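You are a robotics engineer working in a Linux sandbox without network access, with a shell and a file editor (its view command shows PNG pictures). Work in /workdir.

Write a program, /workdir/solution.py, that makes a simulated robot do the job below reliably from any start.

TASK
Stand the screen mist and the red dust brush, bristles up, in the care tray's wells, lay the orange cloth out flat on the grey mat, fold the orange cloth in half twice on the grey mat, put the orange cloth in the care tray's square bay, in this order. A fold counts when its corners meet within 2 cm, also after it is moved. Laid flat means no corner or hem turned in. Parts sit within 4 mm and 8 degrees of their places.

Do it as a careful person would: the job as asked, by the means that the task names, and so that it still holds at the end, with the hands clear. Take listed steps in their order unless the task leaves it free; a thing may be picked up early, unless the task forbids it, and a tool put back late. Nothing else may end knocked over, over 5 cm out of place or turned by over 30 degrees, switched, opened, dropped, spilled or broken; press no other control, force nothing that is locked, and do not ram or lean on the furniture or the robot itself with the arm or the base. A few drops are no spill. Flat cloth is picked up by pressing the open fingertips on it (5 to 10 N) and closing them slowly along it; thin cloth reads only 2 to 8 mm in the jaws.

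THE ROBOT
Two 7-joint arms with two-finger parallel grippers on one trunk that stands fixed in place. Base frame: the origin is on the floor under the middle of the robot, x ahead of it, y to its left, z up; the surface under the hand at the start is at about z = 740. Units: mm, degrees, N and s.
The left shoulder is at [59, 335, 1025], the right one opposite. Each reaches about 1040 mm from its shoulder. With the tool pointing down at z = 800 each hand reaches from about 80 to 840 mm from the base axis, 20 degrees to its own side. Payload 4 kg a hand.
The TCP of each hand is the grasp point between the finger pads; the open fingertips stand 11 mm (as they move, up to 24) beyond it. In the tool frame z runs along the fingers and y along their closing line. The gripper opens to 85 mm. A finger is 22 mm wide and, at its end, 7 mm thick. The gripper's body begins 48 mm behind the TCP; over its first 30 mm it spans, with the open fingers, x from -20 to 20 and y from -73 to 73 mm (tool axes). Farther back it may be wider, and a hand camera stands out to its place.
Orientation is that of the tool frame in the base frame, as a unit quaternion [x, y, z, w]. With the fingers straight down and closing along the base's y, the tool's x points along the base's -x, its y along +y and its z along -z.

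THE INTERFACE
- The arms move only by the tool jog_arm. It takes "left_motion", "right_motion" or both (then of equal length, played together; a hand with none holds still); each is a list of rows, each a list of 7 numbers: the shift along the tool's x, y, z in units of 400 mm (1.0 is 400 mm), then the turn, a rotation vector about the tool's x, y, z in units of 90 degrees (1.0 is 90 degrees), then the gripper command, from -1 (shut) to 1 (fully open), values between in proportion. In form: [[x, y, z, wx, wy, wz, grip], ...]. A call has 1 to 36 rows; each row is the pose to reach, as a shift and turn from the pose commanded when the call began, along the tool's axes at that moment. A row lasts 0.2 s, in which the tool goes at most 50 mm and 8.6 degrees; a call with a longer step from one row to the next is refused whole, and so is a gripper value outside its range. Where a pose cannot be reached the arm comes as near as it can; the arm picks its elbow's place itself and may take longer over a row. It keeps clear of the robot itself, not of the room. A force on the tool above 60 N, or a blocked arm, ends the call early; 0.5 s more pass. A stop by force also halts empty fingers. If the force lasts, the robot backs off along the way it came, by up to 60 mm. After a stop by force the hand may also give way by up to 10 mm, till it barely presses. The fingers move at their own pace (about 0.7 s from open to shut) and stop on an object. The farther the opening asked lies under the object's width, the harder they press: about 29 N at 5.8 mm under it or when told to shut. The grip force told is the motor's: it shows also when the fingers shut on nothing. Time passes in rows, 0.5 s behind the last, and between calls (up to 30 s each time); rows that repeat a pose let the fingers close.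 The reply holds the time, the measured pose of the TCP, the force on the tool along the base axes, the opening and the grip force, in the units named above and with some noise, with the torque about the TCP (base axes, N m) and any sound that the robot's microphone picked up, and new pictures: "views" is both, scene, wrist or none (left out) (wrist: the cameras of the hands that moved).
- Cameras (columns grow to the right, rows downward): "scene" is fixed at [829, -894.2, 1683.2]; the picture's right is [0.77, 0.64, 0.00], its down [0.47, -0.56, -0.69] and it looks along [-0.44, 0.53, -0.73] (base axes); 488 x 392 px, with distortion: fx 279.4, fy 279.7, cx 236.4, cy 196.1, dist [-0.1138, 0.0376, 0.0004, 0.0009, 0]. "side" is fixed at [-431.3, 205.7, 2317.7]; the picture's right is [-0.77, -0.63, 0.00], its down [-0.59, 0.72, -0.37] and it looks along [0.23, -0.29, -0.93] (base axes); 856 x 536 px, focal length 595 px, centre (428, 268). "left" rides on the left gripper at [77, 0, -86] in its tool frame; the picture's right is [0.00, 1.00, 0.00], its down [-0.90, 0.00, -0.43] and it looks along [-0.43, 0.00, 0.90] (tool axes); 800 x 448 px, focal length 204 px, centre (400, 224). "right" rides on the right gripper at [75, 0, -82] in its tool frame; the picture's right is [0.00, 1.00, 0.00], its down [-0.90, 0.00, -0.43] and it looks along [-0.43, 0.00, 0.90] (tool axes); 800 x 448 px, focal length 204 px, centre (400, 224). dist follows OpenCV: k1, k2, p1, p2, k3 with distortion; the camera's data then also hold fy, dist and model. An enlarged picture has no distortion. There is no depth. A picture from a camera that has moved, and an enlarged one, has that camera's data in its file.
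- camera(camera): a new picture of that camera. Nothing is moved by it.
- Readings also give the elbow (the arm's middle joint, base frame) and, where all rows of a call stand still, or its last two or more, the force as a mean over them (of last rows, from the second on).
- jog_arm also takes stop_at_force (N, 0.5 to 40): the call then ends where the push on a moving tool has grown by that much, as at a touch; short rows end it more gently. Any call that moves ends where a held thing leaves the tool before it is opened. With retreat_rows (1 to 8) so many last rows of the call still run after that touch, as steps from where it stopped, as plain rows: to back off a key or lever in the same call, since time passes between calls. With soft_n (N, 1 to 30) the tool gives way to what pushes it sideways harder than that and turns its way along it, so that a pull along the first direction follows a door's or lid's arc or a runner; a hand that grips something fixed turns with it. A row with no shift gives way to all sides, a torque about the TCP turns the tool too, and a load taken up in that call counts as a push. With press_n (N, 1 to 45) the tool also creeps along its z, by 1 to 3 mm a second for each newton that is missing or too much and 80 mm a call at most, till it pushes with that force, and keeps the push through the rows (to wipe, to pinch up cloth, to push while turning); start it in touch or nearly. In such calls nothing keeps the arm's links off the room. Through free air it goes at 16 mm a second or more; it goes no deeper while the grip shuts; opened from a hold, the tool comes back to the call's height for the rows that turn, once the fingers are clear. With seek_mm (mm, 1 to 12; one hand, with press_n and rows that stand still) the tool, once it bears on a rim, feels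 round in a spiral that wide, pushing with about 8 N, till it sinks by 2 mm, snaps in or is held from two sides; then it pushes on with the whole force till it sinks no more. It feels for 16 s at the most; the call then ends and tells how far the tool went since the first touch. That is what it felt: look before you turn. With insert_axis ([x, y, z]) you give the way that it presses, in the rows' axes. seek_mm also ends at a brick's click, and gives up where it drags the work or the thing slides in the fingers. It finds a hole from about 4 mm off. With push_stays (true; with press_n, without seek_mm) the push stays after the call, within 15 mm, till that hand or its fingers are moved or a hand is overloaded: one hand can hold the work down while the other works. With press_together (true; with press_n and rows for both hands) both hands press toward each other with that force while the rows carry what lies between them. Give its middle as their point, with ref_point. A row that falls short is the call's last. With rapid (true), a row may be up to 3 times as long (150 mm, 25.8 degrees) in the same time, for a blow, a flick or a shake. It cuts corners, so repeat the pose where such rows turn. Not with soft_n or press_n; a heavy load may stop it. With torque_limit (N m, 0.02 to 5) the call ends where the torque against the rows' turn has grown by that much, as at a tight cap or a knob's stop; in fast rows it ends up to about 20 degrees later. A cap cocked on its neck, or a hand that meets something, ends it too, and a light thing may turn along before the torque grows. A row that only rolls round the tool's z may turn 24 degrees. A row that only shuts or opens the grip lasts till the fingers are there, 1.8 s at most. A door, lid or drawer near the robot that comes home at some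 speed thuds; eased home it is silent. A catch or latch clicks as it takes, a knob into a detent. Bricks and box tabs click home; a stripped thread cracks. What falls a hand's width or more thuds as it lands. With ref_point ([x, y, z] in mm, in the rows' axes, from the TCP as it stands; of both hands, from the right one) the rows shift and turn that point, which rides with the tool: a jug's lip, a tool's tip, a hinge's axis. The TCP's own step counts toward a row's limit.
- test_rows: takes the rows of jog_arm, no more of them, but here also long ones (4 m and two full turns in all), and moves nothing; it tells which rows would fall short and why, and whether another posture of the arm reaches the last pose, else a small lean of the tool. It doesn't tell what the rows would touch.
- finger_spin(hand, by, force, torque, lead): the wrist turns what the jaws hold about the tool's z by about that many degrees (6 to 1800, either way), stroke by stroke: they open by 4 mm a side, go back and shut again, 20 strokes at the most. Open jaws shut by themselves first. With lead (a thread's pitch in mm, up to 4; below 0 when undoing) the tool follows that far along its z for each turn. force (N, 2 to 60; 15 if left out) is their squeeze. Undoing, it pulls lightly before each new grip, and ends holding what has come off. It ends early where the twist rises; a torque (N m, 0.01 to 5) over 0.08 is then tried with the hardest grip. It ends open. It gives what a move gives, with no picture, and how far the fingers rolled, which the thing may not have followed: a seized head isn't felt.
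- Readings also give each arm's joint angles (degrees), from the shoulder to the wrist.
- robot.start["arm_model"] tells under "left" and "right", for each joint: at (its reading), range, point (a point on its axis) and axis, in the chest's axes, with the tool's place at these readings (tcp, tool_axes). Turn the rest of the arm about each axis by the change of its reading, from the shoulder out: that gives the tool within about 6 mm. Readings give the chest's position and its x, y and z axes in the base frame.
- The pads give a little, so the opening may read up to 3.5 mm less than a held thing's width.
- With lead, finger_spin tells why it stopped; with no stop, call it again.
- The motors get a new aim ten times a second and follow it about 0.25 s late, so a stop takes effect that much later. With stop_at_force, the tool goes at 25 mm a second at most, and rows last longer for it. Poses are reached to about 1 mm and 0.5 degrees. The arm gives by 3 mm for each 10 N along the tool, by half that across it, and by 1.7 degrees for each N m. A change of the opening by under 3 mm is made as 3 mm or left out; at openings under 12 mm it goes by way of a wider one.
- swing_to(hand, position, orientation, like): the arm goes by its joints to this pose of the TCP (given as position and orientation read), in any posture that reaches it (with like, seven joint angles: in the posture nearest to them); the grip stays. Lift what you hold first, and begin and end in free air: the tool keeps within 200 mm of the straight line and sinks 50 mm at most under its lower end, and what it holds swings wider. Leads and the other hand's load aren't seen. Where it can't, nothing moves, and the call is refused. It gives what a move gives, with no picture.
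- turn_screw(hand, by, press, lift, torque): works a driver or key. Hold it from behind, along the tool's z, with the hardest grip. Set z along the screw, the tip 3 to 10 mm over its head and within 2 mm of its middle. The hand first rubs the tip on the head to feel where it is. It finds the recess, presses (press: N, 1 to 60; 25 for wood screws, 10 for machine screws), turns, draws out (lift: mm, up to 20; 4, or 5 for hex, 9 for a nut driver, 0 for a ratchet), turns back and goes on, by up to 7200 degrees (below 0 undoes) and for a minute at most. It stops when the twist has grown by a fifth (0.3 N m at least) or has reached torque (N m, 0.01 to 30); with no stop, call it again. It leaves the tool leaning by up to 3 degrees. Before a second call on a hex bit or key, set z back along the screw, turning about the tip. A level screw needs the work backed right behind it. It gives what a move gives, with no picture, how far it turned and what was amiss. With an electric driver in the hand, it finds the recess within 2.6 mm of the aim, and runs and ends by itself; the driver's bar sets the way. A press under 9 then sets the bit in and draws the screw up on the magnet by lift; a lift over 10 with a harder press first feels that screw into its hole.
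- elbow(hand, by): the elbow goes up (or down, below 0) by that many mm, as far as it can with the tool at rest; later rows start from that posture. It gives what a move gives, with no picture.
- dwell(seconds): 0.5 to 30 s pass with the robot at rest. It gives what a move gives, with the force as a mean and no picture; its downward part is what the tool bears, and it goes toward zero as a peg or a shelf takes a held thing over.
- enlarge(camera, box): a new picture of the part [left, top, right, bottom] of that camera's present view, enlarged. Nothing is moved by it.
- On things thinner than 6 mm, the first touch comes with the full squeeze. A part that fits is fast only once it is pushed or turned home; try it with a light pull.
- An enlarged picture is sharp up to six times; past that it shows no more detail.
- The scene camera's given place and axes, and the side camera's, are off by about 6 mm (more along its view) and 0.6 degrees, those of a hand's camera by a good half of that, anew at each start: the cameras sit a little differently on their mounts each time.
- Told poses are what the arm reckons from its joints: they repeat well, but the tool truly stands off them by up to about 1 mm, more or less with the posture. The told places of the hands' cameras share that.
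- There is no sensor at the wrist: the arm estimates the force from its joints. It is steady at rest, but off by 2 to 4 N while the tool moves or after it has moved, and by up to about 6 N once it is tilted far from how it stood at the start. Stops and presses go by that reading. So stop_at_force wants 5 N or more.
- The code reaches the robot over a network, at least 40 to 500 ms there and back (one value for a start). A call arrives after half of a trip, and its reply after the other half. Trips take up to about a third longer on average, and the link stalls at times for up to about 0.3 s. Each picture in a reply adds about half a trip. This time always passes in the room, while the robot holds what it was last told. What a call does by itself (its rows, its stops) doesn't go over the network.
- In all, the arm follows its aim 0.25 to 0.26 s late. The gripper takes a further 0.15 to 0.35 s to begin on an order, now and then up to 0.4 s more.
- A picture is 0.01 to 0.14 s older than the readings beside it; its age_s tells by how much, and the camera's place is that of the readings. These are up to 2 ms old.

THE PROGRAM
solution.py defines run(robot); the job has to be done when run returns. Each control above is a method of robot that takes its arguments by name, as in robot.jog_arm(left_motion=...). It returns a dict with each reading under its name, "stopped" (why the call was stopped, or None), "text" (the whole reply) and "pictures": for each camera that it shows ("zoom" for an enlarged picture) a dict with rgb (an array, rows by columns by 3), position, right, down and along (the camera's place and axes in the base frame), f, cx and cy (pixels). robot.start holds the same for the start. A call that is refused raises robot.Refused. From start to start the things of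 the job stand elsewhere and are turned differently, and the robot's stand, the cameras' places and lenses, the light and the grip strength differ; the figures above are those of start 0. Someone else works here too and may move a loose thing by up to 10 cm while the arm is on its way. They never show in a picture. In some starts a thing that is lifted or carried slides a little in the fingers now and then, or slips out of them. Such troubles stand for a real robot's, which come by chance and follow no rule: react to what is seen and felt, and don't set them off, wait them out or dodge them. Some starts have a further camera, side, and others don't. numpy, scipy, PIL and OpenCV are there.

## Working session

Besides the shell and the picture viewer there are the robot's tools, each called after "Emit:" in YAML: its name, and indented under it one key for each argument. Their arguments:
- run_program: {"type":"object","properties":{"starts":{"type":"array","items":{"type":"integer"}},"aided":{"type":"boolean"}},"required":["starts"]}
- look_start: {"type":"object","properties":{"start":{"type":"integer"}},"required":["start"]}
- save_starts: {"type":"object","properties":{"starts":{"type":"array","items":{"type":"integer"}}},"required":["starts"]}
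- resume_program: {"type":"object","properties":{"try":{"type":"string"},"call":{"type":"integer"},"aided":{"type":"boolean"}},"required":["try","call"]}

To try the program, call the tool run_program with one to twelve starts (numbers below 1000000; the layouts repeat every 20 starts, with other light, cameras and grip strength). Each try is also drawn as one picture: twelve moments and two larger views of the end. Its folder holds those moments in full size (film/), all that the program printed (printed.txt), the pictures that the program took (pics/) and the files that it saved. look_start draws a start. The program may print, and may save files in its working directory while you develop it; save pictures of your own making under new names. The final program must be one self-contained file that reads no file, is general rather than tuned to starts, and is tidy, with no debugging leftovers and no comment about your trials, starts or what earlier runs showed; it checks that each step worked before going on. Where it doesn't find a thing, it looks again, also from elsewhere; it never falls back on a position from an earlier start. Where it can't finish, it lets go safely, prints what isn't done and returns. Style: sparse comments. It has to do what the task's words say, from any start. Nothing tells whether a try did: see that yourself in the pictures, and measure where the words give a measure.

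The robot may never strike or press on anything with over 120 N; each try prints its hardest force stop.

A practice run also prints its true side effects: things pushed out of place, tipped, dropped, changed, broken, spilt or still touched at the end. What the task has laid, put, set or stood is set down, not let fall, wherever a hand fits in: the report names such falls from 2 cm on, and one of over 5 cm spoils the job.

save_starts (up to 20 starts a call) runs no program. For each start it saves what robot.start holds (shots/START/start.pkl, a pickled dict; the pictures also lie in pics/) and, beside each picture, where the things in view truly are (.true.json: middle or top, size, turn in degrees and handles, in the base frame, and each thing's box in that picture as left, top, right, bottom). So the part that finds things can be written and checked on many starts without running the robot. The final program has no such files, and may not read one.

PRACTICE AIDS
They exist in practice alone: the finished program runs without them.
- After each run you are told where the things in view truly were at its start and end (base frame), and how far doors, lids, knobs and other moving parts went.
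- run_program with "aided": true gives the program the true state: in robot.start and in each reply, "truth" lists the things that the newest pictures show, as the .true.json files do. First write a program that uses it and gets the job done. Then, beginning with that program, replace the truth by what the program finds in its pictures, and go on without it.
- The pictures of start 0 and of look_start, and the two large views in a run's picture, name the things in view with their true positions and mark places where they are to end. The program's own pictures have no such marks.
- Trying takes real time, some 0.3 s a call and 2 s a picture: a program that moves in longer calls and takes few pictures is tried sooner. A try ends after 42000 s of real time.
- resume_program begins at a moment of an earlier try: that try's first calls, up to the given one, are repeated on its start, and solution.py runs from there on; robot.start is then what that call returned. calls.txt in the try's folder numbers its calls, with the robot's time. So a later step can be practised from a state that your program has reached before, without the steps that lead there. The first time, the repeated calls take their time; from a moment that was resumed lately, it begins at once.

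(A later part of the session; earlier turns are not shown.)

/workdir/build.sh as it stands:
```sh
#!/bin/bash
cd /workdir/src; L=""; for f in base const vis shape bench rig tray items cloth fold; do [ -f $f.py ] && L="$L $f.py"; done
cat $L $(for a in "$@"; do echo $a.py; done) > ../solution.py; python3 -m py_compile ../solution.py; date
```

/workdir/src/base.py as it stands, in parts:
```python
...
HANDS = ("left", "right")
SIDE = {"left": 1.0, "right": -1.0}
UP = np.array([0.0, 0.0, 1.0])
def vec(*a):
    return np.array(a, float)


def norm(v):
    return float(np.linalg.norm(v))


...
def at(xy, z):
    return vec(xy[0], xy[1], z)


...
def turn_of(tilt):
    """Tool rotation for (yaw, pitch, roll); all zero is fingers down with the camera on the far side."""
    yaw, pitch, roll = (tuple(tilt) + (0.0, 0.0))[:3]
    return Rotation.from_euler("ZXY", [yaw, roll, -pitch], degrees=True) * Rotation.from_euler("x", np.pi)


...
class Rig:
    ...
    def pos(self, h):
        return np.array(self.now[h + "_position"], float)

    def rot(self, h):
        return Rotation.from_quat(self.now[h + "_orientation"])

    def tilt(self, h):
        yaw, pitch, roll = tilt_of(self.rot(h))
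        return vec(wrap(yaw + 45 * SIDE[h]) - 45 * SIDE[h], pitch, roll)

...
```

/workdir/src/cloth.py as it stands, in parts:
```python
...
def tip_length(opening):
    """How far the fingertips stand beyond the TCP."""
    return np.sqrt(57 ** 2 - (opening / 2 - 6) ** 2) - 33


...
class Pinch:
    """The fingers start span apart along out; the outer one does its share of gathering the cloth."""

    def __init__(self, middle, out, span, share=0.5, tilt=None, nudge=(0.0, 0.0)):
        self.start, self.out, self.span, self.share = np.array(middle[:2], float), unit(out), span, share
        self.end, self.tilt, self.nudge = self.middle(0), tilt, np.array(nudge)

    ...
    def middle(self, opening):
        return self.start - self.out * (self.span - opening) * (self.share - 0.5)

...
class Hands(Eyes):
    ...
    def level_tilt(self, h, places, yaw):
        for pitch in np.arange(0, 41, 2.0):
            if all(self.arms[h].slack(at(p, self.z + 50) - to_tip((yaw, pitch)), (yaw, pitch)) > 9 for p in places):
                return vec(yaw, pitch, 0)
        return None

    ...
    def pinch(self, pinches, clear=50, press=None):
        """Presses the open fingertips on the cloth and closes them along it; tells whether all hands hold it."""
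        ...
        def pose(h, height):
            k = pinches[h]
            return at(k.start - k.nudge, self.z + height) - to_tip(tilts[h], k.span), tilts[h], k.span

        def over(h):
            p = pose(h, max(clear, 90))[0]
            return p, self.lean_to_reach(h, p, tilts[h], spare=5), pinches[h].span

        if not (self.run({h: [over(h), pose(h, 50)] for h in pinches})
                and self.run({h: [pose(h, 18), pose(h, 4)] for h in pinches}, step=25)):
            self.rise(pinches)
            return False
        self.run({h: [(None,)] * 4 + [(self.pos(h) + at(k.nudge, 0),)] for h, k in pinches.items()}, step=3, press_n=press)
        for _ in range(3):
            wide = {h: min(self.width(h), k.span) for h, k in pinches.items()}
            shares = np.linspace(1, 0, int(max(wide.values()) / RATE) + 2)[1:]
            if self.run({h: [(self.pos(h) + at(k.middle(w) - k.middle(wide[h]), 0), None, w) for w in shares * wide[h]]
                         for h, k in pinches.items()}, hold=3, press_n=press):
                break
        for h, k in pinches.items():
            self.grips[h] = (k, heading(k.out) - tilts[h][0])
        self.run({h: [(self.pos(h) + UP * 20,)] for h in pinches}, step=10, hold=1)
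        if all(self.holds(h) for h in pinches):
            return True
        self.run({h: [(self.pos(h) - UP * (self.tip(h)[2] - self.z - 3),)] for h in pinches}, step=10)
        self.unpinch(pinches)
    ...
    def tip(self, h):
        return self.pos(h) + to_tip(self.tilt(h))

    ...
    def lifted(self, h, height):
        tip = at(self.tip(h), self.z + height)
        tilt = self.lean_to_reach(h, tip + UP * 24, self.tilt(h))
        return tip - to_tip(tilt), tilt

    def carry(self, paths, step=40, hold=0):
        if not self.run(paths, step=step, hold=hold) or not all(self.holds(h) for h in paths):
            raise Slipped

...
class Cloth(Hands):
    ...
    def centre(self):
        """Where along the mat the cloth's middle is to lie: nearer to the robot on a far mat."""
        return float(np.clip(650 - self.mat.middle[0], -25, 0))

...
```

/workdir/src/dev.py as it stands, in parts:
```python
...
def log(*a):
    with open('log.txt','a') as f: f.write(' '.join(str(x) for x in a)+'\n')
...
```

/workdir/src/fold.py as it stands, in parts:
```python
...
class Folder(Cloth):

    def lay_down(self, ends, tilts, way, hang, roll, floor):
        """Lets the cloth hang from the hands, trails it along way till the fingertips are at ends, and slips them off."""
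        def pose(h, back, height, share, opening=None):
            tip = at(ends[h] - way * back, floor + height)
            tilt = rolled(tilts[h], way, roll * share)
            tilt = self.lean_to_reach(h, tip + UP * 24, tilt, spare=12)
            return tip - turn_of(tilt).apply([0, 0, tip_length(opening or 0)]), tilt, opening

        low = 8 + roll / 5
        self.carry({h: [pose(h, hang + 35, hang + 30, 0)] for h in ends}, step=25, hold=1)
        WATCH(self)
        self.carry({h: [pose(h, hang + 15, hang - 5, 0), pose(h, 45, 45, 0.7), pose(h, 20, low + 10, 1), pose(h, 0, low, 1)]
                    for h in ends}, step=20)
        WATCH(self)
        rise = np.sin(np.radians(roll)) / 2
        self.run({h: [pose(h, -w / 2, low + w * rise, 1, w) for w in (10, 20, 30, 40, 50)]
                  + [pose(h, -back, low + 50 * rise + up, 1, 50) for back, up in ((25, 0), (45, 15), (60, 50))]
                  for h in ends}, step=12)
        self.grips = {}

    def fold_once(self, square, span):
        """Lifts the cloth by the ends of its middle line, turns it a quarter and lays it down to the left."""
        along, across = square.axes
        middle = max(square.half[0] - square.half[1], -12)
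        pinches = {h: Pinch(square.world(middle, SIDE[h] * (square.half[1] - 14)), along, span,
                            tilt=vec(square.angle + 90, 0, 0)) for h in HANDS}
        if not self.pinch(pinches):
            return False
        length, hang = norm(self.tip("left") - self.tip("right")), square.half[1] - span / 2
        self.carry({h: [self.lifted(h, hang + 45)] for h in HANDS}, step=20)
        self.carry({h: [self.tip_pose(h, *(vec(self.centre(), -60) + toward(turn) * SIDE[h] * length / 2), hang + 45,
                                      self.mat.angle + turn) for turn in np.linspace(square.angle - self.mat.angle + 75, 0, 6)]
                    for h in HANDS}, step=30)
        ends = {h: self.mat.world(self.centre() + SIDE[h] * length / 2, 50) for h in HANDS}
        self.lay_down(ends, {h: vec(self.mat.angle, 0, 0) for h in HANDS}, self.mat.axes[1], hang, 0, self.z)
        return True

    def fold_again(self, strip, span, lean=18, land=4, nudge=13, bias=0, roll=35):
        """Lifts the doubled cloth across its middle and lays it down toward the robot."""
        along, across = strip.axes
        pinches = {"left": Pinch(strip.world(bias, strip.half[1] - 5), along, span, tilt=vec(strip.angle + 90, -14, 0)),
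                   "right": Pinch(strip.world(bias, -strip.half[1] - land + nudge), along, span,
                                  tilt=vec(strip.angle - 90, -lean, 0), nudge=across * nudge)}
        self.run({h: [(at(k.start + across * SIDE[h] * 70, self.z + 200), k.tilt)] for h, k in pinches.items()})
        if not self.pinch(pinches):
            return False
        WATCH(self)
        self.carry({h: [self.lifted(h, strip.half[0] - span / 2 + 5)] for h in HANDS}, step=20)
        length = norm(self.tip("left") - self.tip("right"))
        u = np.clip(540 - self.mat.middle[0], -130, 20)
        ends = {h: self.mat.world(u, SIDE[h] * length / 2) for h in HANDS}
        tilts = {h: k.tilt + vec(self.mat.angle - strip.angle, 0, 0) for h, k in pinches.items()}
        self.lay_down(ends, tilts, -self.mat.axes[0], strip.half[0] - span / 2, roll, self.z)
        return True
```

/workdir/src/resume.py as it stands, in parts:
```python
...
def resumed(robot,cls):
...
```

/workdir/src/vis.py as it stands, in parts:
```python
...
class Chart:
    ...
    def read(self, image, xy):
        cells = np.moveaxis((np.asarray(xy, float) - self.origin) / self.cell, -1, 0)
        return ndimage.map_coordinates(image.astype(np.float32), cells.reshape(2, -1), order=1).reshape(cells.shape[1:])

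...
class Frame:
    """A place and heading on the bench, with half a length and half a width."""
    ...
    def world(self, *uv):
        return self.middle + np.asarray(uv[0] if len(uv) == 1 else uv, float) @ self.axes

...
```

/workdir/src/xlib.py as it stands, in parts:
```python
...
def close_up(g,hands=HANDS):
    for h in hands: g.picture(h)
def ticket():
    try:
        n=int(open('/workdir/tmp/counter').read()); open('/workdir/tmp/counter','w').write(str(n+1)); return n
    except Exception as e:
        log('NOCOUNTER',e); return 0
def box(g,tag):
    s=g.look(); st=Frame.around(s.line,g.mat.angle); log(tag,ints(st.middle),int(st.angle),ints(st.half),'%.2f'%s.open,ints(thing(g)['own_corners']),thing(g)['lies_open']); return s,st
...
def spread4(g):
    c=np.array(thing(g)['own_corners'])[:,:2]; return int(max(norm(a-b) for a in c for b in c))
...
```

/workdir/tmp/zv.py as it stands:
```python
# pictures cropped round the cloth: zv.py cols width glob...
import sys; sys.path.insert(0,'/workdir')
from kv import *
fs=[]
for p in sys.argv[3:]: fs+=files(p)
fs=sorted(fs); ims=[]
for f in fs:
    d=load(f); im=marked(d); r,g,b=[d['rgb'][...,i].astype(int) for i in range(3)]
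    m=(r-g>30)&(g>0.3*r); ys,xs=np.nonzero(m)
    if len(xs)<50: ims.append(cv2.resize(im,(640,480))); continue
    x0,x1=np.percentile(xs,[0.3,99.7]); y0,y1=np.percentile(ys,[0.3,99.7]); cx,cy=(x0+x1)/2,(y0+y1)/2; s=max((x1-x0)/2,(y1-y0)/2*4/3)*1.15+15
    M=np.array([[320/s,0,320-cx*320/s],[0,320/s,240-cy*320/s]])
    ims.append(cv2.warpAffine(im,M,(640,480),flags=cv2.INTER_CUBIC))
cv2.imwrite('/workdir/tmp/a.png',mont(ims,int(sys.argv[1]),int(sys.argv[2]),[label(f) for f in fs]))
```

View /workdir/tmp/a.png

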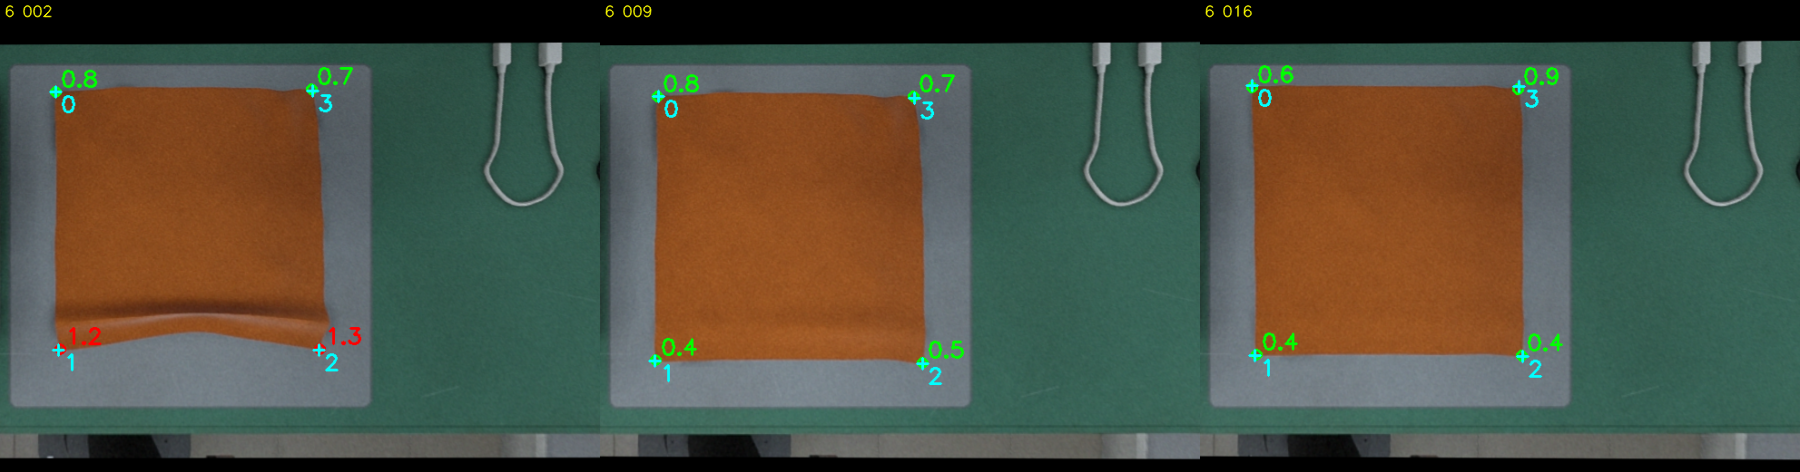

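```bash
cd /workdir; python3 - <<'E'
s=open('src/fold.py').read()
a=s.index("    def fold_once"); b=s.index("    def fold_again")
s=s[:a]+'''    def fold_once(self, square, span, roll=0, bias=0):
        """Lifts the cloth by the ends of its middle line and lays it down to the left."""
        along, across = square.axes
        pinches = {h: Pinch(square.world(SIDE[h] * (square.half[0] - 13), bias), across, span) for h in HANDS}
        for h, k in pinches.items():
            k.tilt = self.level_tilt(h, [k.start], square.angle)
        if not self.pinch(pinches):
            return False
        length, hang = norm(self.tip("left") - self.tip("right")), square.half[1] - span / 2
        self.carry({h: [self.lifted(h, hang + 5)] for h in HANDS}, step=20)
        ends = {h: self.mat.world(self.centre() + SIDE[h] * length / 2, 50) for h in HANDS}
        self.lay_down(ends, {h: vec(self.mat.angle, 0, 0) for h in HANDS}, self.mat.axes[1], hang, roll, self.z)
        return True

'''+s[b:]
open('src/fold.py','w').write(s)
s=open('src/cloth.py').read()
s=s.replace('''step=3, press_n=press)
        for _ in range(3):''','''step=3, press_n=press)
        if any(k.hop.any() for k in pinches.values()):
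            self.run({h: [(self.pos(h) + UP * 5 * k.hop.any(),), (self.pos(h) + at(k.hop, 5 * k.hop.any()),)]
                      for h, k in pinches.items()}, step=3)
            self.run({h: [(None,)] for h in pinches}, hold=4, press_n=press)
        for _ in range(3):''')
s=s.replace("tilt=None, nudge=(0.0, 0.0)):","tilt=None, nudge=(0.0, 0.0), hop=(0.0, 0.0)):").replace("self.end, self.tilt, self.nudge = self.middle(0), tilt, np.array(nudge)","self.end, self.tilt, self.nudge, self.hop = self.middle(0), tilt, np.array(nudge), np.array(hop)")
s=s.replace("at(k.start - k.nudge, self.z","at(k.start - k.nudge - k.hop, self.z")
open('src/cloth.py','w').write(s)
s=open('src/fold.py').read()
s=s.replace("nudge=13, bias=0","nudge=13, hop=3, bias=0").replace("- land + nudge)","- land + nudge + hop)").replace("nudge=across * nudge)","nudge=across * nudge, hop=across * hop)")
open('src/fold.py','w').write(s)
E
cat > src/exp14.py <<'E'

def run(robot):
    g=resumed(robot,Folder); m=g.mat
    sq=Frame((534,8),0,(148,149))
    if not g.fold_once(sq,46): return
    s,st=box(g,'FOLD1')
    if not g.fold_again(st,46,nudge=10): return
    s,st=box(g,'FOLD2'); log('SPREAD',spread4(g))
E
./build.sh dev resume xlib exp14 guard
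```

```text
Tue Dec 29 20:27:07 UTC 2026
```

Emit:
resume_program:
  try: "035_start6"
  call: 104
  aided: true

```text
start 6: the program ran to its end; ended at 282 s after 35 calls; force stops 0; side effects: none; picture: runs/036_start6/film.png
truly, at the start (base frame, mm): screen mist middle [343.0, 343.0, 785.0], turned -81.0 degrees; red dust brush middle [344.0, 250.0, 768.0], turned -147.0 degrees; orange cloth middle [411.0, -296.0, 762.0], its own corners [[423.0, -301.0, 741.0], [411.0, -393.0, 741.0], [399.0, -279.0, 807.0], [459.0, -199.0, 741.0]], 24% lying open; grey mat top [518.0, 5.0, 740.0], turned -90.0 degrees; care tray's square bay top [507.0, 315.0, 744.0], turned -90.0 degrees; care tray middle [538.0, 315.0, 755.0], turned -90.0 degrees; white charging lead middle [617.0, -360.0, 742.0]
truly, at the end (base frame, mm): screen mist middle [343.0, 343.0, 785.0], turned -81.0 degrees; red dust brush middle [344.0, 250.0, 768.0], turned -147.0 degrees; orange cloth middle [586.0, 4.0, 750.0], its own corners [[647.0, -66.0, 741.0], [633.0, -12.0, 751.0], [622.0, -54.0, 756.0], [654.0, -66.0, 741.0]], 24% lying open; grey mat top [518.0, 5.0, 740.0], turned -90.0 degrees; care tray's square bay top [507.0, 315.0, 744.0], turned -90.0 degrees; care tray middle [538.0, 315.0, 755.0], turned -90.0 degrees; white charging lead middle [617.0, -360.0, 742.0]
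```

```bash
cd /workdir; cut -c1-260 runs/036_start6/log.txt | tail -n +3 | grep -v Nones; python3 tmp/zv.py 4 450 '036_start6/k*'
```

```text
   PINCH left start [669, 8] out 90 span 46 share 0.5 tilt [0. 0. 0.]
   PINCH right start [399, 8] out 90 span 46 share 0.5 tilt [0. 0. 0.]
#1 213.0s/78 jog_ pinch<fold_once | l [669,9,810] [0,0,0] w46.4 F[0,0,-1] | r [398,9,812] [0,0,0] w46.1 F[-1,-1,-1] C[[683,156,741],[385,153,741],[384,-142,741],[682,-138,741]] 1.0
#2 215.0s/83 jog_ pinch<fold_once | l [669,8,766] [0,0,0] w46.4 F[0,0,0] | r [399,8,766] [0,0,0] w46.1 F[1,-1,-2] C[[683,156,741],[385,153,741],[384,-142,741],[682,-138,741]] 1.0
#3 216.6s/89 jog_ pinch<fold_once | l [670,8,763] [0,0,0] w46.8 F[-2,1,9] T0.07 r-0.1 | r [399,8,763] [0,0,0] w46.4 F[-2,-2,9] T0.25 r0.1 C[[683,156,741],[385,153,741],[384,-142,741],[682,-138,741]] 1.0
#4 218.8s/102 jog_ pinch<fold_once | l [671,9,766] [0,0,0] w21.2 F[0,0,2] T-0.01 r-0.1 | r [401,9,766] [0,0,0] w23.2 F[0,-1,-1] T0.30 r0.1 C[[683,150,741],[385,146,741],[383,-132,741],[680,-132,741]] 0.97 STOP stopped in row 4 (right hand): the held thing left
#5 226.4s/172 jog_ pinch<fold_once | l [673,9,765] [0,0,0] w2.0 F[-2,1,8] T-0.06 r-0.2 | r [402,10,766] [0,0,0] w5.6 F[-2,-2,9] T0.27 r0.2 C[[686,138,741],[389,142,741],[386,-123,741],[683,-121,741]] 0.9
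#6 228.1s/191 jog_ pinch<fold_once | l [671,9,778] [0,0,0] w2.0 F[-1,1,0] | r [401,9,780] [0,0,0] w2.0 F[-1,-1,-3] C[[685,136,741],[388,138,741],[386,-120,741],[683,-118,741]] 0.89
>> pinch True
#7 230.6s/219 jog_ carry<fold_once | l [671,9,895] [0,0,0] w2.0 F[1,-1,0] | r [401,8,894] [0,0,0] w2.0 F[0,-1,-1] C[[685,15,742],[390,23,741],[387,-5,741],[680,14,743]] 0.12
#8 232.4s/237 jog_ carry<lay_down | l [649,-105,919] [0,8,-6] w2.0 F[-2,0,0] | r [382,-107,920] [0,0,0] w2.0 F[1,-1,-1] C[[667,-89,767],[371,-95,765],[369,-105,763],[663,-91,770]] 0.11
#10 236.8s/299 jog_ carry<lay_down | l [652,54,772] [0,0,0] w2.0 F[0,-1,1] | r [383,53,772] [0,0,0] w2.0 F[0,1,-1] C[[666,-73,741],[369,-76,741],[368,-78,742],[664,-74,741]] 0.48
#12 240.2s/328 jog_ lay_down<fold_once | l [652,114,818] [0,0,0] w50.4 F[2,0,-1] | r [382,114,818] [0,0,0] w50.4 F[0,1,-1] C[[666,-72,741],[369,-74,741],[368,-76,742],[664,-73,741]] 0.51
#13 243.1s/336 jog_ look<box | l [426,144,1059] [0,8,0] w85.1 F[0,-1,0] | r [427,-187,1060] [0,8,0] w85.1 F[-2,-1,-1] C[[666,-72,741],[369,-74,741],[368,-76,742],[664,-73,741]] 0.51
FOLD1 [517, -3] 0 [149, 75] 0.49 [[666, -72, 741], [369, -74, 741], [368, -76, 742], [664, -73, 741]] 0.51
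#16 247.6s/347 jog_ fold_again | l [517,137,940] [90,-14,0] w85.1 F[0,0,0] | r [517,-138,939] [-90,-18,0] w85.1 F[0,-1,0] C[[666,-72,741],[369,-74,741],[368,-76,742],[664,-73,741]] 0.51
   PINCH left start [517, 67] out 0 span 46 share 0.5 tilt [ 90.21690951 -14.           0.        ]
   PINCH right start [517, -69] out 0 span 46 share 0.5 tilt [-89.78309049 -18.           0.        ]
#17 249.8s/351 jog_ pinch<fold_again | l [516,62,815] [90,-14,0] w46.4 F[0,-1,-1] | r [517,-79,814] [-90,-18,0] w46.4 F[0,-1,0] C[[666,-72,741],[369,-74,741],[368,-76,742],[664,-73,741]] 0.51
#18 251.0s/355 jog_ pinch<fold_again | l [516,62,767] [90,-14,0] w46.4 F[0,-1,3] | r [517,-79,768] [-90,-18,0] w46.4 F[1,-1,-1] C[[666,-72,741],[369,-74,741],[368,-76,742],[664,-73,741]] 0.51
#19 253.7s/378 jog_ pinch<fold_again | l [517,60,764] [90,-14,0] w46.8 F[-2,1,8] T-0.01 r0.2 | r [519,-68,765] [-90,-18,0] w46.1 F[0,-5,6] T-0.00 r-0.0 C[[666,-72,741],[370,-74,741],[371,-76,741],[661,-72,742]] 0.51
#20 255.1s/396 jog_ pinch<fold_again | l [517,60,764] [90,-14,0] w46.8 F[-2,1,9] | r [517,-63,766] [-90,-18,0] w46.1 F[0,-2,-2] C[[665,-72,741],[371,-74,741],[372,-75,741],[660,-72,742]] 0.5
#21 256.6s/416 jog_ pinch<fold_again | l [517,60,764] [90,-14,0] w46.8 F[-2,1,8] T-0.02 r0.2 | r [517,-63,765] [-90,-18,0] w46.4 F[-2,-5,8] T-0.02 r-0.2 C[[665,-72,741],[371,-74,741],[372,-75,741],[660,-72,742]] 0.5
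#22 259.8s/461 jog_ pinch<fold_again | l [520,60,768] [90,-14,-1] w10.8 F[0,-1,2] T-0.12 r-0.5 | r [517,-62,768] [-90,-18,0] w12.4 F[0,1,0] T0.13 r-0.3 C[[652,-75,741],[383,-68,741],[384,-67,742],[648,-72,742]] 0.46 STOP stopped in row 6 (right hand): the held
#23 261.2s/487 jog_ pinch<fold_again | l [520,59,768] [90,-14,0] w3.6 F[0,0,2] T0.00 r-0.4 | r [520,-61,768] [-90,-18,0] w4.3 F[-1,-1,1] T0.25 r0.2 C[[650,-72,741],[391,-67,741],[391,-65,742],[645,-68,742]] 0.44 STOP stopped in row 2 (right hand): the held thi
#24 263.4s/527 jog_ pinch<fold_again | l [520,59,767] [90,-14,-1] w2.0 F[-2,2,10] T0.14 r-0.5 | r [521,-61,767] [-90,-18,0] w2.3 F[-4,-3,8] T0.29 r0.3 C[[650,-72,741],[392,-67,741],[392,-65,742],[645,-68,742]] 0.44
#25 264.6s/547 jog_ pinch<fold_again | l [520,58,784] [90,-14,-1] w2.0 F[0,0,0] | r [520,-60,782] [-90,-18,0] w2.3 F[-1,-3,-2] C[[645,-74,741],[395,-68,741],[395,-66,742],[641,-70,742]] 0.43
>> pinch True
#27 266.9s/586 jog_ carry<fold_again | l [520,58,896] [90,-14,-1] w2.0 F[1,-1,0] | r [520,-59,897] [-90,-18,0] w2.3 F[0,0,-1] C[[555,-77,754],[484,-25,756],[501,-51,744],[556,-70,755]] 0.12
#28 269.3s/630 jog_ carry<lay_down | l [698,70,918] [90,-14,0] w2.0 F[0,-4,0] | r [698,-64,917] [-90,-18,0] w2.3 F[-2,2,0] C[[685,-65,768],[665,-29,775],[671,-57,767],[693,-58,771]] 0.09
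#30 273.5s/723 jog_ carry<lay_down | l [525,71,775] [90,-14,-35] w2.0 F[1,-8,3] | r [527,-64,774] [-90,-18,35] w2.3 F[0,2,-2] C[[658,-64,741],[639,-10,748],[632,-54,759],[661,-63,741]] 0.24
#32 276.9s/754 jog_ lay_down<fold_again | l [464,73,836] [90,-14,-35] w50.0 F[1,-3,1] | r [464,-69,835] [-90,-17,35] w50.4 F[-1,-3,-2] C[[647,-66,741],[633,-12,751],[622,-54,756],[654,-66,741]] 0.24
#33 281.9s/769 jog_ look<box | l [426,144,1059] [0,8,0] w85.1 F[0,0,-1] | r [426,-186,1060] [0,8,0] w85.1 F[-1,-1,-2] C[[647,-66,741],[633,-12,751],[622,-54,756],[654,-66,741]] 0.24
FOLD2 [589, 6] 0 [72, 72] 0.22 [[647, -66, 741], [633, -12, 751], [622, -54, 756], [654, -66, 741]] 0.24
SPREAD 57
```

View /workdir/tmp/a.png

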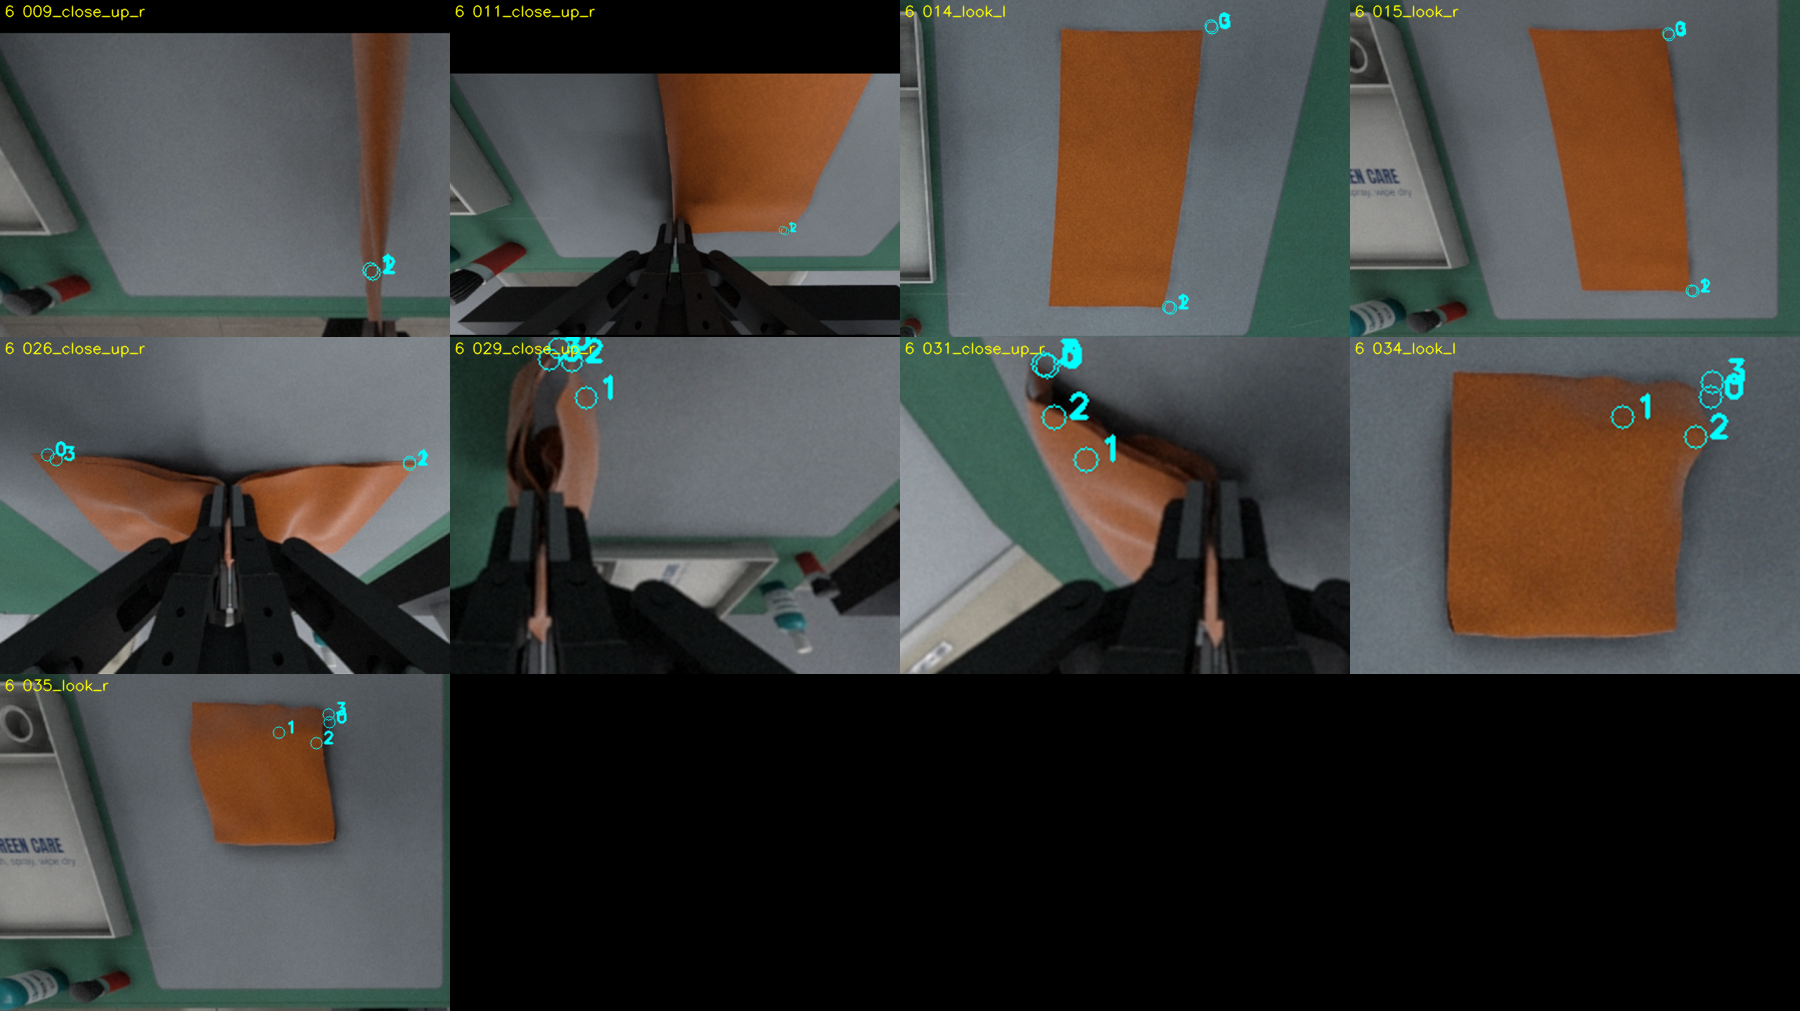

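```bash
cd /workdir; echo 0 > tmp/counter
cat > src/exp14.py <<'E'

def centre_tip(g,h): return g.pos(h)+g.rot(h).apply([0,0,tip_length(0)])
def run(robot):
    g=resumed(robot,Folder); m=g.mat; n=ticket(); log('TICKET',n)
    g.grips={h:None for h in HANDS}
    out,lean=[(15,0),(15,12),(15,-8)][n]
    tips={h:centre_tip(g,h) for h in HANDS}; T={h:g.tilt(h)-vec(0,lean,0) for h in HANDS}
    def pose(h,up,share):
        t=g.tilt(h)-vec(0,lean*share,0); p=tips[h]+vec(0,SIDE[h]*out/2*share,up)
        return p-turn_of(t).apply([0,0,tip_length(0)]),t
    g.run({h:[pose(h,8,0.5),pose(h,18,1)] for h in HANDS},step=5,hold=1)
    close_up(g,['right'])
    g.run({h:[(g.pos(h)+UP*115,)] for h in HANDS},step=20,hold=1)
    close_up(g,['right'])
    length=norm(centre_tip(g,'left')-centre_tip(g,'right'))
    ends={h:m.world(20,SIDE[h]*length/2) for h in HANDS}
    g.lay_down(ends,{h:vec(90*SIDE[h],g.tilt(h)[1],0) for h in HANDS},-m.axes[0],126,(0,20,35)[n],g.z)
    s,st=box(g,'FOLD2'); log('SPREAD',spread4(g))
E
./build.sh dev resume xlib exp14 guard
```

```text
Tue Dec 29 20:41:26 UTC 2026
```

Emit:
resume_program:
  try: "036_start6"
  call: 128
  aided: true

```text
start 6: the program ran to its end; ended at 281 s after 12 calls; force stops 0; side effects: none; picture: runs/037_start6/film.png
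truly, at the start (base frame, mm): screen mist middle [343.0, 343.0, 785.0], turned -81.0 degrees; red dust brush middle [344.0, 250.0, 768.0], turned -147.0 degrees; orange cloth middle [411.0, -296.0, 762.0], its own corners [[423.0, -301.0, 741.0], [411.0, -393.0, 741.0], [399.0, -279.0, 807.0], [459.0, -199.0, 741.0]], 24% lying open; grey mat top [518.0, 5.0, 740.0], turned -90.0 degrees; care tray's square bay top [507.0, 315.0, 744.0], turned -90.0 degrees; care tray middle [538.0, 315.0, 755.0], turned -90.0 degrees; white charging lead middle [617.0, -360.0, 742.0]
truly, at the end (base frame, mm): screen mist middle [343.0, 343.0, 785.0], turned -81.0 degrees; red dust brush middle [344.0, 250.0, 768.0], turned -147.0 degrees; orange cloth middle [582.0, 5.0, 747.0], its own corners [[658.0, -67.0, 741.0], [608.0, -56.0, 742.0], [643.0, -57.0, 741.0], [658.0, -66.0, 742.0]], 25% lying open; grey mat top [518.0, 5.0, 740.0], turned -90.0 degrees; care tray's square bay top [507.0, 315.0, 744.0], turned -90.0 degrees; care tray middle [538.0, 315.0, 755.0], turned -90.0 degrees; white charging lead middle [617.0, -360.0, 742.0]
```

Emit:
resume_program:
  try: "036_start6"
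  call: 128
  aided: true

```text
start 6: the program ran to its end; ended at 283 s after 12 calls; force stops 0; side effects: none; picture: runs/038_start6/film.png
truly, at the start (base frame, mm): screen mist middle [343.0, 343.0, 785.0], turned -81.0 degrees; red dust brush middle [344.0, 250.0, 768.0], turned -147.0 degrees; orange cloth middle [411.0, -296.0, 762.0], its own corners [[423.0, -301.0, 741.0], [411.0, -393.0, 741.0], [399.0, -279.0, 807.0], [459.0, -199.0, 741.0]], 24% lying open; grey mat top [518.0, 5.0, 740.0], turned -90.0 degrees; care tray's square bay top [507.0, 315.0, 744.0], turned -90.0 degrees; care tray middle [538.0, 315.0, 755.0], turned -90.0 degrees; white charging lead middle [617.0, -360.0, 742.0]
truly, at the end (base frame, mm): screen mist middle [343.0, 343.0, 785.0], turned -81.0 degrees; red dust brush middle [344.0, 250.0, 768.0], turned -147.0 degrees; orange cloth middle [586.0, 5.0, 750.0], its own corners [[657.0, -67.0, 741.0], [613.0, -21.0, 756.0], [628.0, -56.0, 754.0], [659.0, -66.0, 741.0]], 25% lying open; grey mat top [518.0, 5.0, 740.0], turned -90.0 degrees; care tray's square bay top [507.0, 315.0, 744.0], turned -90.0 degrees; care tray middle [538.0, 315.0, 755.0], turned -90.0 degrees; white charging lead middle [617.0, -360.0, 742.0]
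```

```bash
cd /workdir; for r in 037 038; do cut -c1-260 runs/${r}_start6/log.txt | tail -n +3 | grep -v Nones; done; python3 tmp/zv.py 6 330 '037_start6/k*' '038_start6/k*'
```

```text
TICKET 0
#1 265.2s/617 jog_ run | l [520,66,782] [90,-14,-1] w2.0 F[0,-3,0] | r [521,-66,780] [-90,-18,0] w2.3 F[-1,0,-2] C[[645,-74,741],[394,-68,741],[395,-67,742],[642,-70,742]] 0.44
#3 267.4s/654 jog_ run | l [520,65,897] [90,-14,0] w2.0 F[0,-3,0] | r [520,-66,894] [-90,-18,0] w2.3 F[-2,0,-2] C[[524,-70,743],[497,-59,755],[490,-61,745],[540,-63,746]] 0.11
#5 270.0s/702 jog_ carry<lay_down | l [698,69,918] [90,-14,0] w2.0 F[0,-2,0] | r [698,-62,919] [-90,-18,0] w2.3 F[-2,0,0] C[[685,-69,768],[672,-54,779],[666,-59,770],[694,-58,772]] 0.11
#7 273.6s/757 jog_ carry<lay_down | l [536,68,772] [90,-14,0] w2.0 F[2,-3,2] | r [538,-63,775] [-90,-18,0] w3.6 F[1,1,4] C[[664,-63,741],[613,-55,749],[643,-57,741],[665,-63,742]] 0.24
#9 277.1s/792 jog_ lay_down | l [477,68,817] [90,-14,0] w50.0 F[1,0,0] | r [477,-62,814] [-90,-17,0] w49.7 F[0,-1,-1] C[[658,-67,741],[608,-56,742],[643,-57,741],[658,-66,742]] 0.25
#10 280.7s/799 jog_ look<box | l [427,144,1060] [0,8,0] w85.1 F[0,-1,1] | r [427,-186,1060] [0,8,0] w85.1 F[-2,-2,0] C[[658,-67,741],[608,-56,742],[643,-57,741],[658,-66,742]] 0.25
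FOLD2 [586, 10] 0 [73, 77] 0.23 [[658, -67, 741], [608, -56, 742], [643, -57, 741], [658, -66, 742]] 0.25
SPREAD 51
TICKET 1
#1 266.0s/82 jog_ run | l [520,70,779] [90,-26,0] w2.0 F[0,-3,2] | r [520,-72,778] [-90,-30,0] w2.3 F[0,1,-2] C[[648,-73,741],[397,-69,741],[397,-69,742],[644,-69,742]] 0.45
#3 268.2s/122 jog_ run | l [519,70,894] [90,-26,0] w2.0 F[1,-3,0] | r [520,-72,892] [-90,-30,0] w2.3 F[-2,1,-2] C[[521,-68,741],[497,-48,760],[490,-53,747],[532,-63,751]] 0.11
#5 270.9s/168 jog_ carry<lay_down | l [698,74,917] [90,-26,0] w2.0 F[1,-3,1] | r [698,-68,917] [-90,-30,0] w2.3 F[0,1,0] C[[687,-67,767],[674,-44,784],[667,-49,771],[694,-60,777]] 0.1
#7 274.6s/231 jog_ carry<lay_down | l [531,73,774] [90,-26,-20] w2.3 F[3,-5,5] | r [531,-68,773] [-90,-30,20] w3.2 F[2,0,2] C[[663,-66,741],[617,-21,755],[631,-56,752],[664,-65,741]] 0.23
#9 278.0s/256 jog_ lay_down | l [469,72,827] [90,-26,-20] w50.0 F[0,-2,2] | r [470,-66,827] [-90,-30,20] w50.4 F[-1,-1,-2] C[[657,-67,741],[613,-21,756],[628,-56,754],[659,-66,741]] 0.25
#10 282.1s/266 jog_ look<box | l [427,144,1059] [0,8,0] w85.1 F[0,0,0] | r [427,-186,1060] [0,8,0] w85.1 F[1,-1,-2] C[[657,-67,741],[613,-21,756],[628,-56,754],[659,-66,741]] 0.25
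FOLD2 [590, 7] -1 [73, 72] 0.23 [[657, -67, 741], [613, -21, 756], [628, -56, 754], [659, -66, 741]] 0.25
SPREAD 64
```

View /workdir/tmp/a.png

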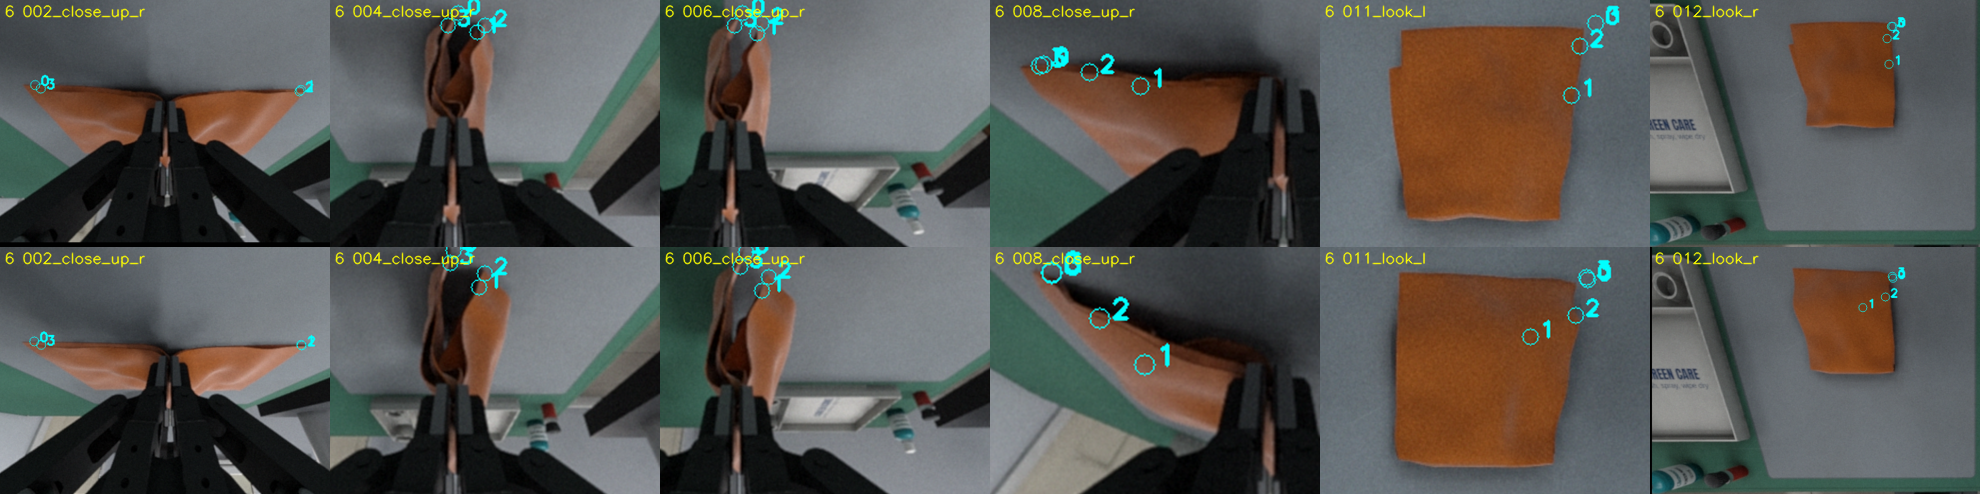

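```bash
cd /workdir; echo 0 > tmp/counter
python3 - <<'E'
s=open('src/fold.py').read()
s=s.replace("roll, floor):","roll, floor, drag=0):")
s=s.replace('''pose(h, hang + 35, hang + 30, 0)] for''','''pose(h, hang + 35 + drag, hang + 30, 0)] for''')
s=s.replace('''[pose(h, hang + 15, hang - 5, 0), pose(h, 45, 45, 0.7), pose(h, 20, low + 10, 1), pose(h, 0, low, 1)]''','''[pose(h, hang + 25 + drag, hang + 5, 0), pose(h, hang - 20 + drag * 0.7, hang - 30, 0),
                        pose(h, 50 + drag * 0.6, 50, 0.5), pose(h, 20, low + 14, 1), pose(h, 0, low, 1)]''')
open('src/fold.py','w').write(s)
s=open('src/exp14.py').read()
s=s.replace("out,lean=[(15,0),(15,12),(15,-8)][n]","out,lean=[(15,0),(15,-8)][n]").replace("(0,20,35)[n],g.z)","(0,20)[n],g.z,85)")
open('src/exp14.py','w').write(s)
E
./build.sh dev resume xlib exp14 guard
```

```text
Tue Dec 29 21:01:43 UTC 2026
```

Emit:
resume_program:
  try: "036_start6"
  call: 128
  aided: true

```text
start 6: the program ran to its end; ended at 282 s after 12 calls; force stops 0; side effects: none; picture: runs/039_start6/film.png
truly, at the start (base frame, mm): screen mist middle [343.0, 343.0, 785.0], turned -81.0 degrees; red dust brush middle [344.0, 250.0, 768.0], turned -147.0 degrees; orange cloth middle [411.0, -296.0, 762.0], its own corners [[423.0, -301.0, 741.0], [411.0, -393.0, 741.0], [399.0, -279.0, 807.0], [459.0, -199.0, 741.0]], 24% lying open; grey mat top [518.0, 5.0, 740.0], turned -90.0 degrees; care tray's square bay top [507.0, 315.0, 744.0], turned -90.0 degrees; care tray middle [538.0, 315.0, 755.0], turned -90.0 degrees; white charging lead middle [617.0, -360.0, 742.0]
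truly, at the end (base frame, mm): screen mist middle [343.0, 343.0, 785.0], turned -81.0 degrees; red dust brush middle [344.0, 250.0, 768.0], turned -147.0 degrees; orange cloth middle [592.0, 1.0, 744.0], its own corners [[662.0, -72.0, 742.0], [648.0, -68.0, 741.0], [659.0, -66.0, 741.0], [658.0, -70.0, 743.0]], 26% lying open; grey mat top [518.0, 5.0, 740.0], turned -90.0 degrees; care tray's square bay top [507.0, 315.0, 744.0], turned -90.0 degrees; care tray middle [538.0, 315.0, 755.0], turned -90.0 degrees; white charging lead middle [617.0, -360.0, 742.0]
```

Emit:
resume_program:
  try: "036_start6"
  call: 128
  aided: true

```text
start 6: the program ran to its end; ended at 283 s after 12 calls; force stops 0; side effects: none; picture: runs/040_start6/film.png
truly, at the start (base frame, mm): screen mist middle [343.0, 343.0, 785.0], turned -81.0 degrees; red dust brush middle [344.0, 250.0, 768.0], turned -147.0 degrees; orange cloth middle [411.0, -296.0, 762.0], its own corners [[423.0, -301.0, 741.0], [411.0, -393.0, 741.0], [399.0, -279.0, 807.0], [459.0, -199.0, 741.0]], 24% lying open; grey mat top [518.0, 5.0, 740.0], turned -90.0 degrees; care tray's square bay top [507.0, 315.0, 744.0], turned -90.0 degrees; care tray middle [538.0, 315.0, 755.0], turned -90.0 degrees; white charging lead middle [617.0, -360.0, 742.0]
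truly, at the end (base frame, mm): screen mist middle [343.0, 343.0, 785.0], turned -81.0 degrees; red dust brush middle [344.0, 250.0, 768.0], turned -147.0 degrees; orange cloth middle [590.0, 3.0, 745.0], its own corners [[661.0, -68.0, 741.0], [642.0, -68.0, 742.0], [658.0, -64.0, 741.0], [663.0, -62.0, 742.0]], 26% lying open; grey mat top [518.0, 5.0, 740.0], turned -90.0 degrees; care tray's square bay top [507.0, 315.0, 744.0], turned -90.0 degrees; care tray middle [538.0, 315.0, 755.0], turned -90.0 degrees; white charging lead middle [617.0, -360.0, 742.0]
```

```bash
cd /workdir; for r in 039 040; do cut -c1-260 runs/${r}_start6/log.txt | tail -n +3 | grep -v Nones; done; python3 tmp/zv.py 6 330 '039_start6/k*' '040_start6/k*'
```

```text
TICKET 0
#1 265.2s/67 jog_ run | l [520,66,782] [90,-14,-1] w2.0 F[0,-3,0] | r [521,-66,780] [-90,-18,0] w2.3 F[-1,0,-2] C[[645,-74,741],[394,-68,741],[395,-67,742],[642,-70,742]] 0.44
#3 267.4s/104 jog_ run | l [520,64,897] [90,-14,0] w2.0 F[0,-3,0] | r [520,-66,895] [-90,-18,0] w2.3 F[-3,0,-3] C[[522,-71,743],[497,-57,756],[490,-60,746],[534,-64,747]] 0.12
#5 270.6s/148 jog_ carry<lay_down | l [780,71,917] [90,-18,-10] w2.0 F[0,-2,1] | r [779,-64,918] [-90,-22,9] w2.3 F[-2,0,-1] C[[775,-71,769],[762,-54,781],[755,-59,769],[782,-60,776]] 0.11
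#7 274.8s/203 jog_ carry<lay_down | l [539,66,776] [90,-15,-1] w2.9 F[5,-2,8] | r [537,-62,773] [-90,-18,0] w3.2 F[2,1,3] C[[665,-72,741],[649,-67,741],[662,-65,741],[663,-69,742]] 0.24
#9 278.3s/233 jog_ lay_down | l [474,68,815] [90,-13,1] w50.4 F[0,0,0] | r [477,-62,816] [-90,-18,0] w50.0 F[-1,-2,-1] C[[662,-72,742],[648,-68,741],[659,-66,741],[658,-70,743]] 0.26
#10 281.9s/241 jog_ look<box | l [428,144,1060] [0,8,0] w85.1 F[1,-1,0] | r [427,-186,1060] [0,8,0] w84.8 F[1,-2,-1] C[[662,-72,742],[648,-68,741],[659,-66,741],[658,-70,743]] 0.26
FOLD2 [591, 4] -1 [73, 76] 0.24 [[662, -72, 742], [648, -68, 741], [659, -66, 741], [658, -70, 743]] 0.26
SPREAD 14
TICKET 1
#1 265.2s/51 jog_ run | l [521,61,782] [90,-6,0] w2.0 F[-1,-4,0] | r [520,-63,781] [-90,-10,0] w2.3 F[-1,4,-1] C[[645,-75,741],[392,-67,741],[393,-66,742],[640,-71,742]] 0.44
#3 267.4s/78 jog_ run | l [520,61,897] [90,-6,0] w2.0 F[1,-4,0] | r [520,-63,896] [-90,-10,0] w2.3 F[-3,2,-3] C[[531,-70,741],[523,-58,747],[495,-59,748],[531,-65,756]] 0.12
#5 270.6s/122 jog_ carry<lay_down | l [778,68,919] [90,-11,-13] w2.0 F[0,-2,0] | r [778,-61,918] [-90,-14,11] w2.3 F[-1,1,-1] C[[773,-63,763],[770,-56,772],[753,-61,769],[776,-57,770]] 0.08
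#7 275.0s/186 jog_ carry<lay_down | l [530,64,776] [90,-6,-20] w2.3 F[2,-5,5] | r [531,-60,776] [-90,-10,20] w3.2 F[-1,1,0] C[[665,-69,741],[647,-69,742],[662,-66,741],[667,-63,742]] 0.23
#9 278.7s/206 jog_ lay_down | l [469,65,828] [90,-6,-20] w50.0 F[0,-2,0] | r [470,-60,828] [-90,-10,20] w50.4 F[0,-1,-2] C[[661,-68,741],[642,-68,742],[658,-64,741],[663,-62,742]] 0.26
#10 282.5s/213 jog_ look<box | l [428,144,1061] [0,8,0] w85.1 F[0,-1,-1] | r [427,-186,1060] [0,8,0] w85.1 F[0,1,-2] C[[661,-68,741],[642,-68,742],[658,-64,741],[663,-62,742]] 0.26
FOLD2 [593, 6] 0 [73, 74] 0.23 [[661, -68, 741], [642, -68, 742], [658, -64, 741], [663, -62, 742]] 0.26
SPREAD 21
```

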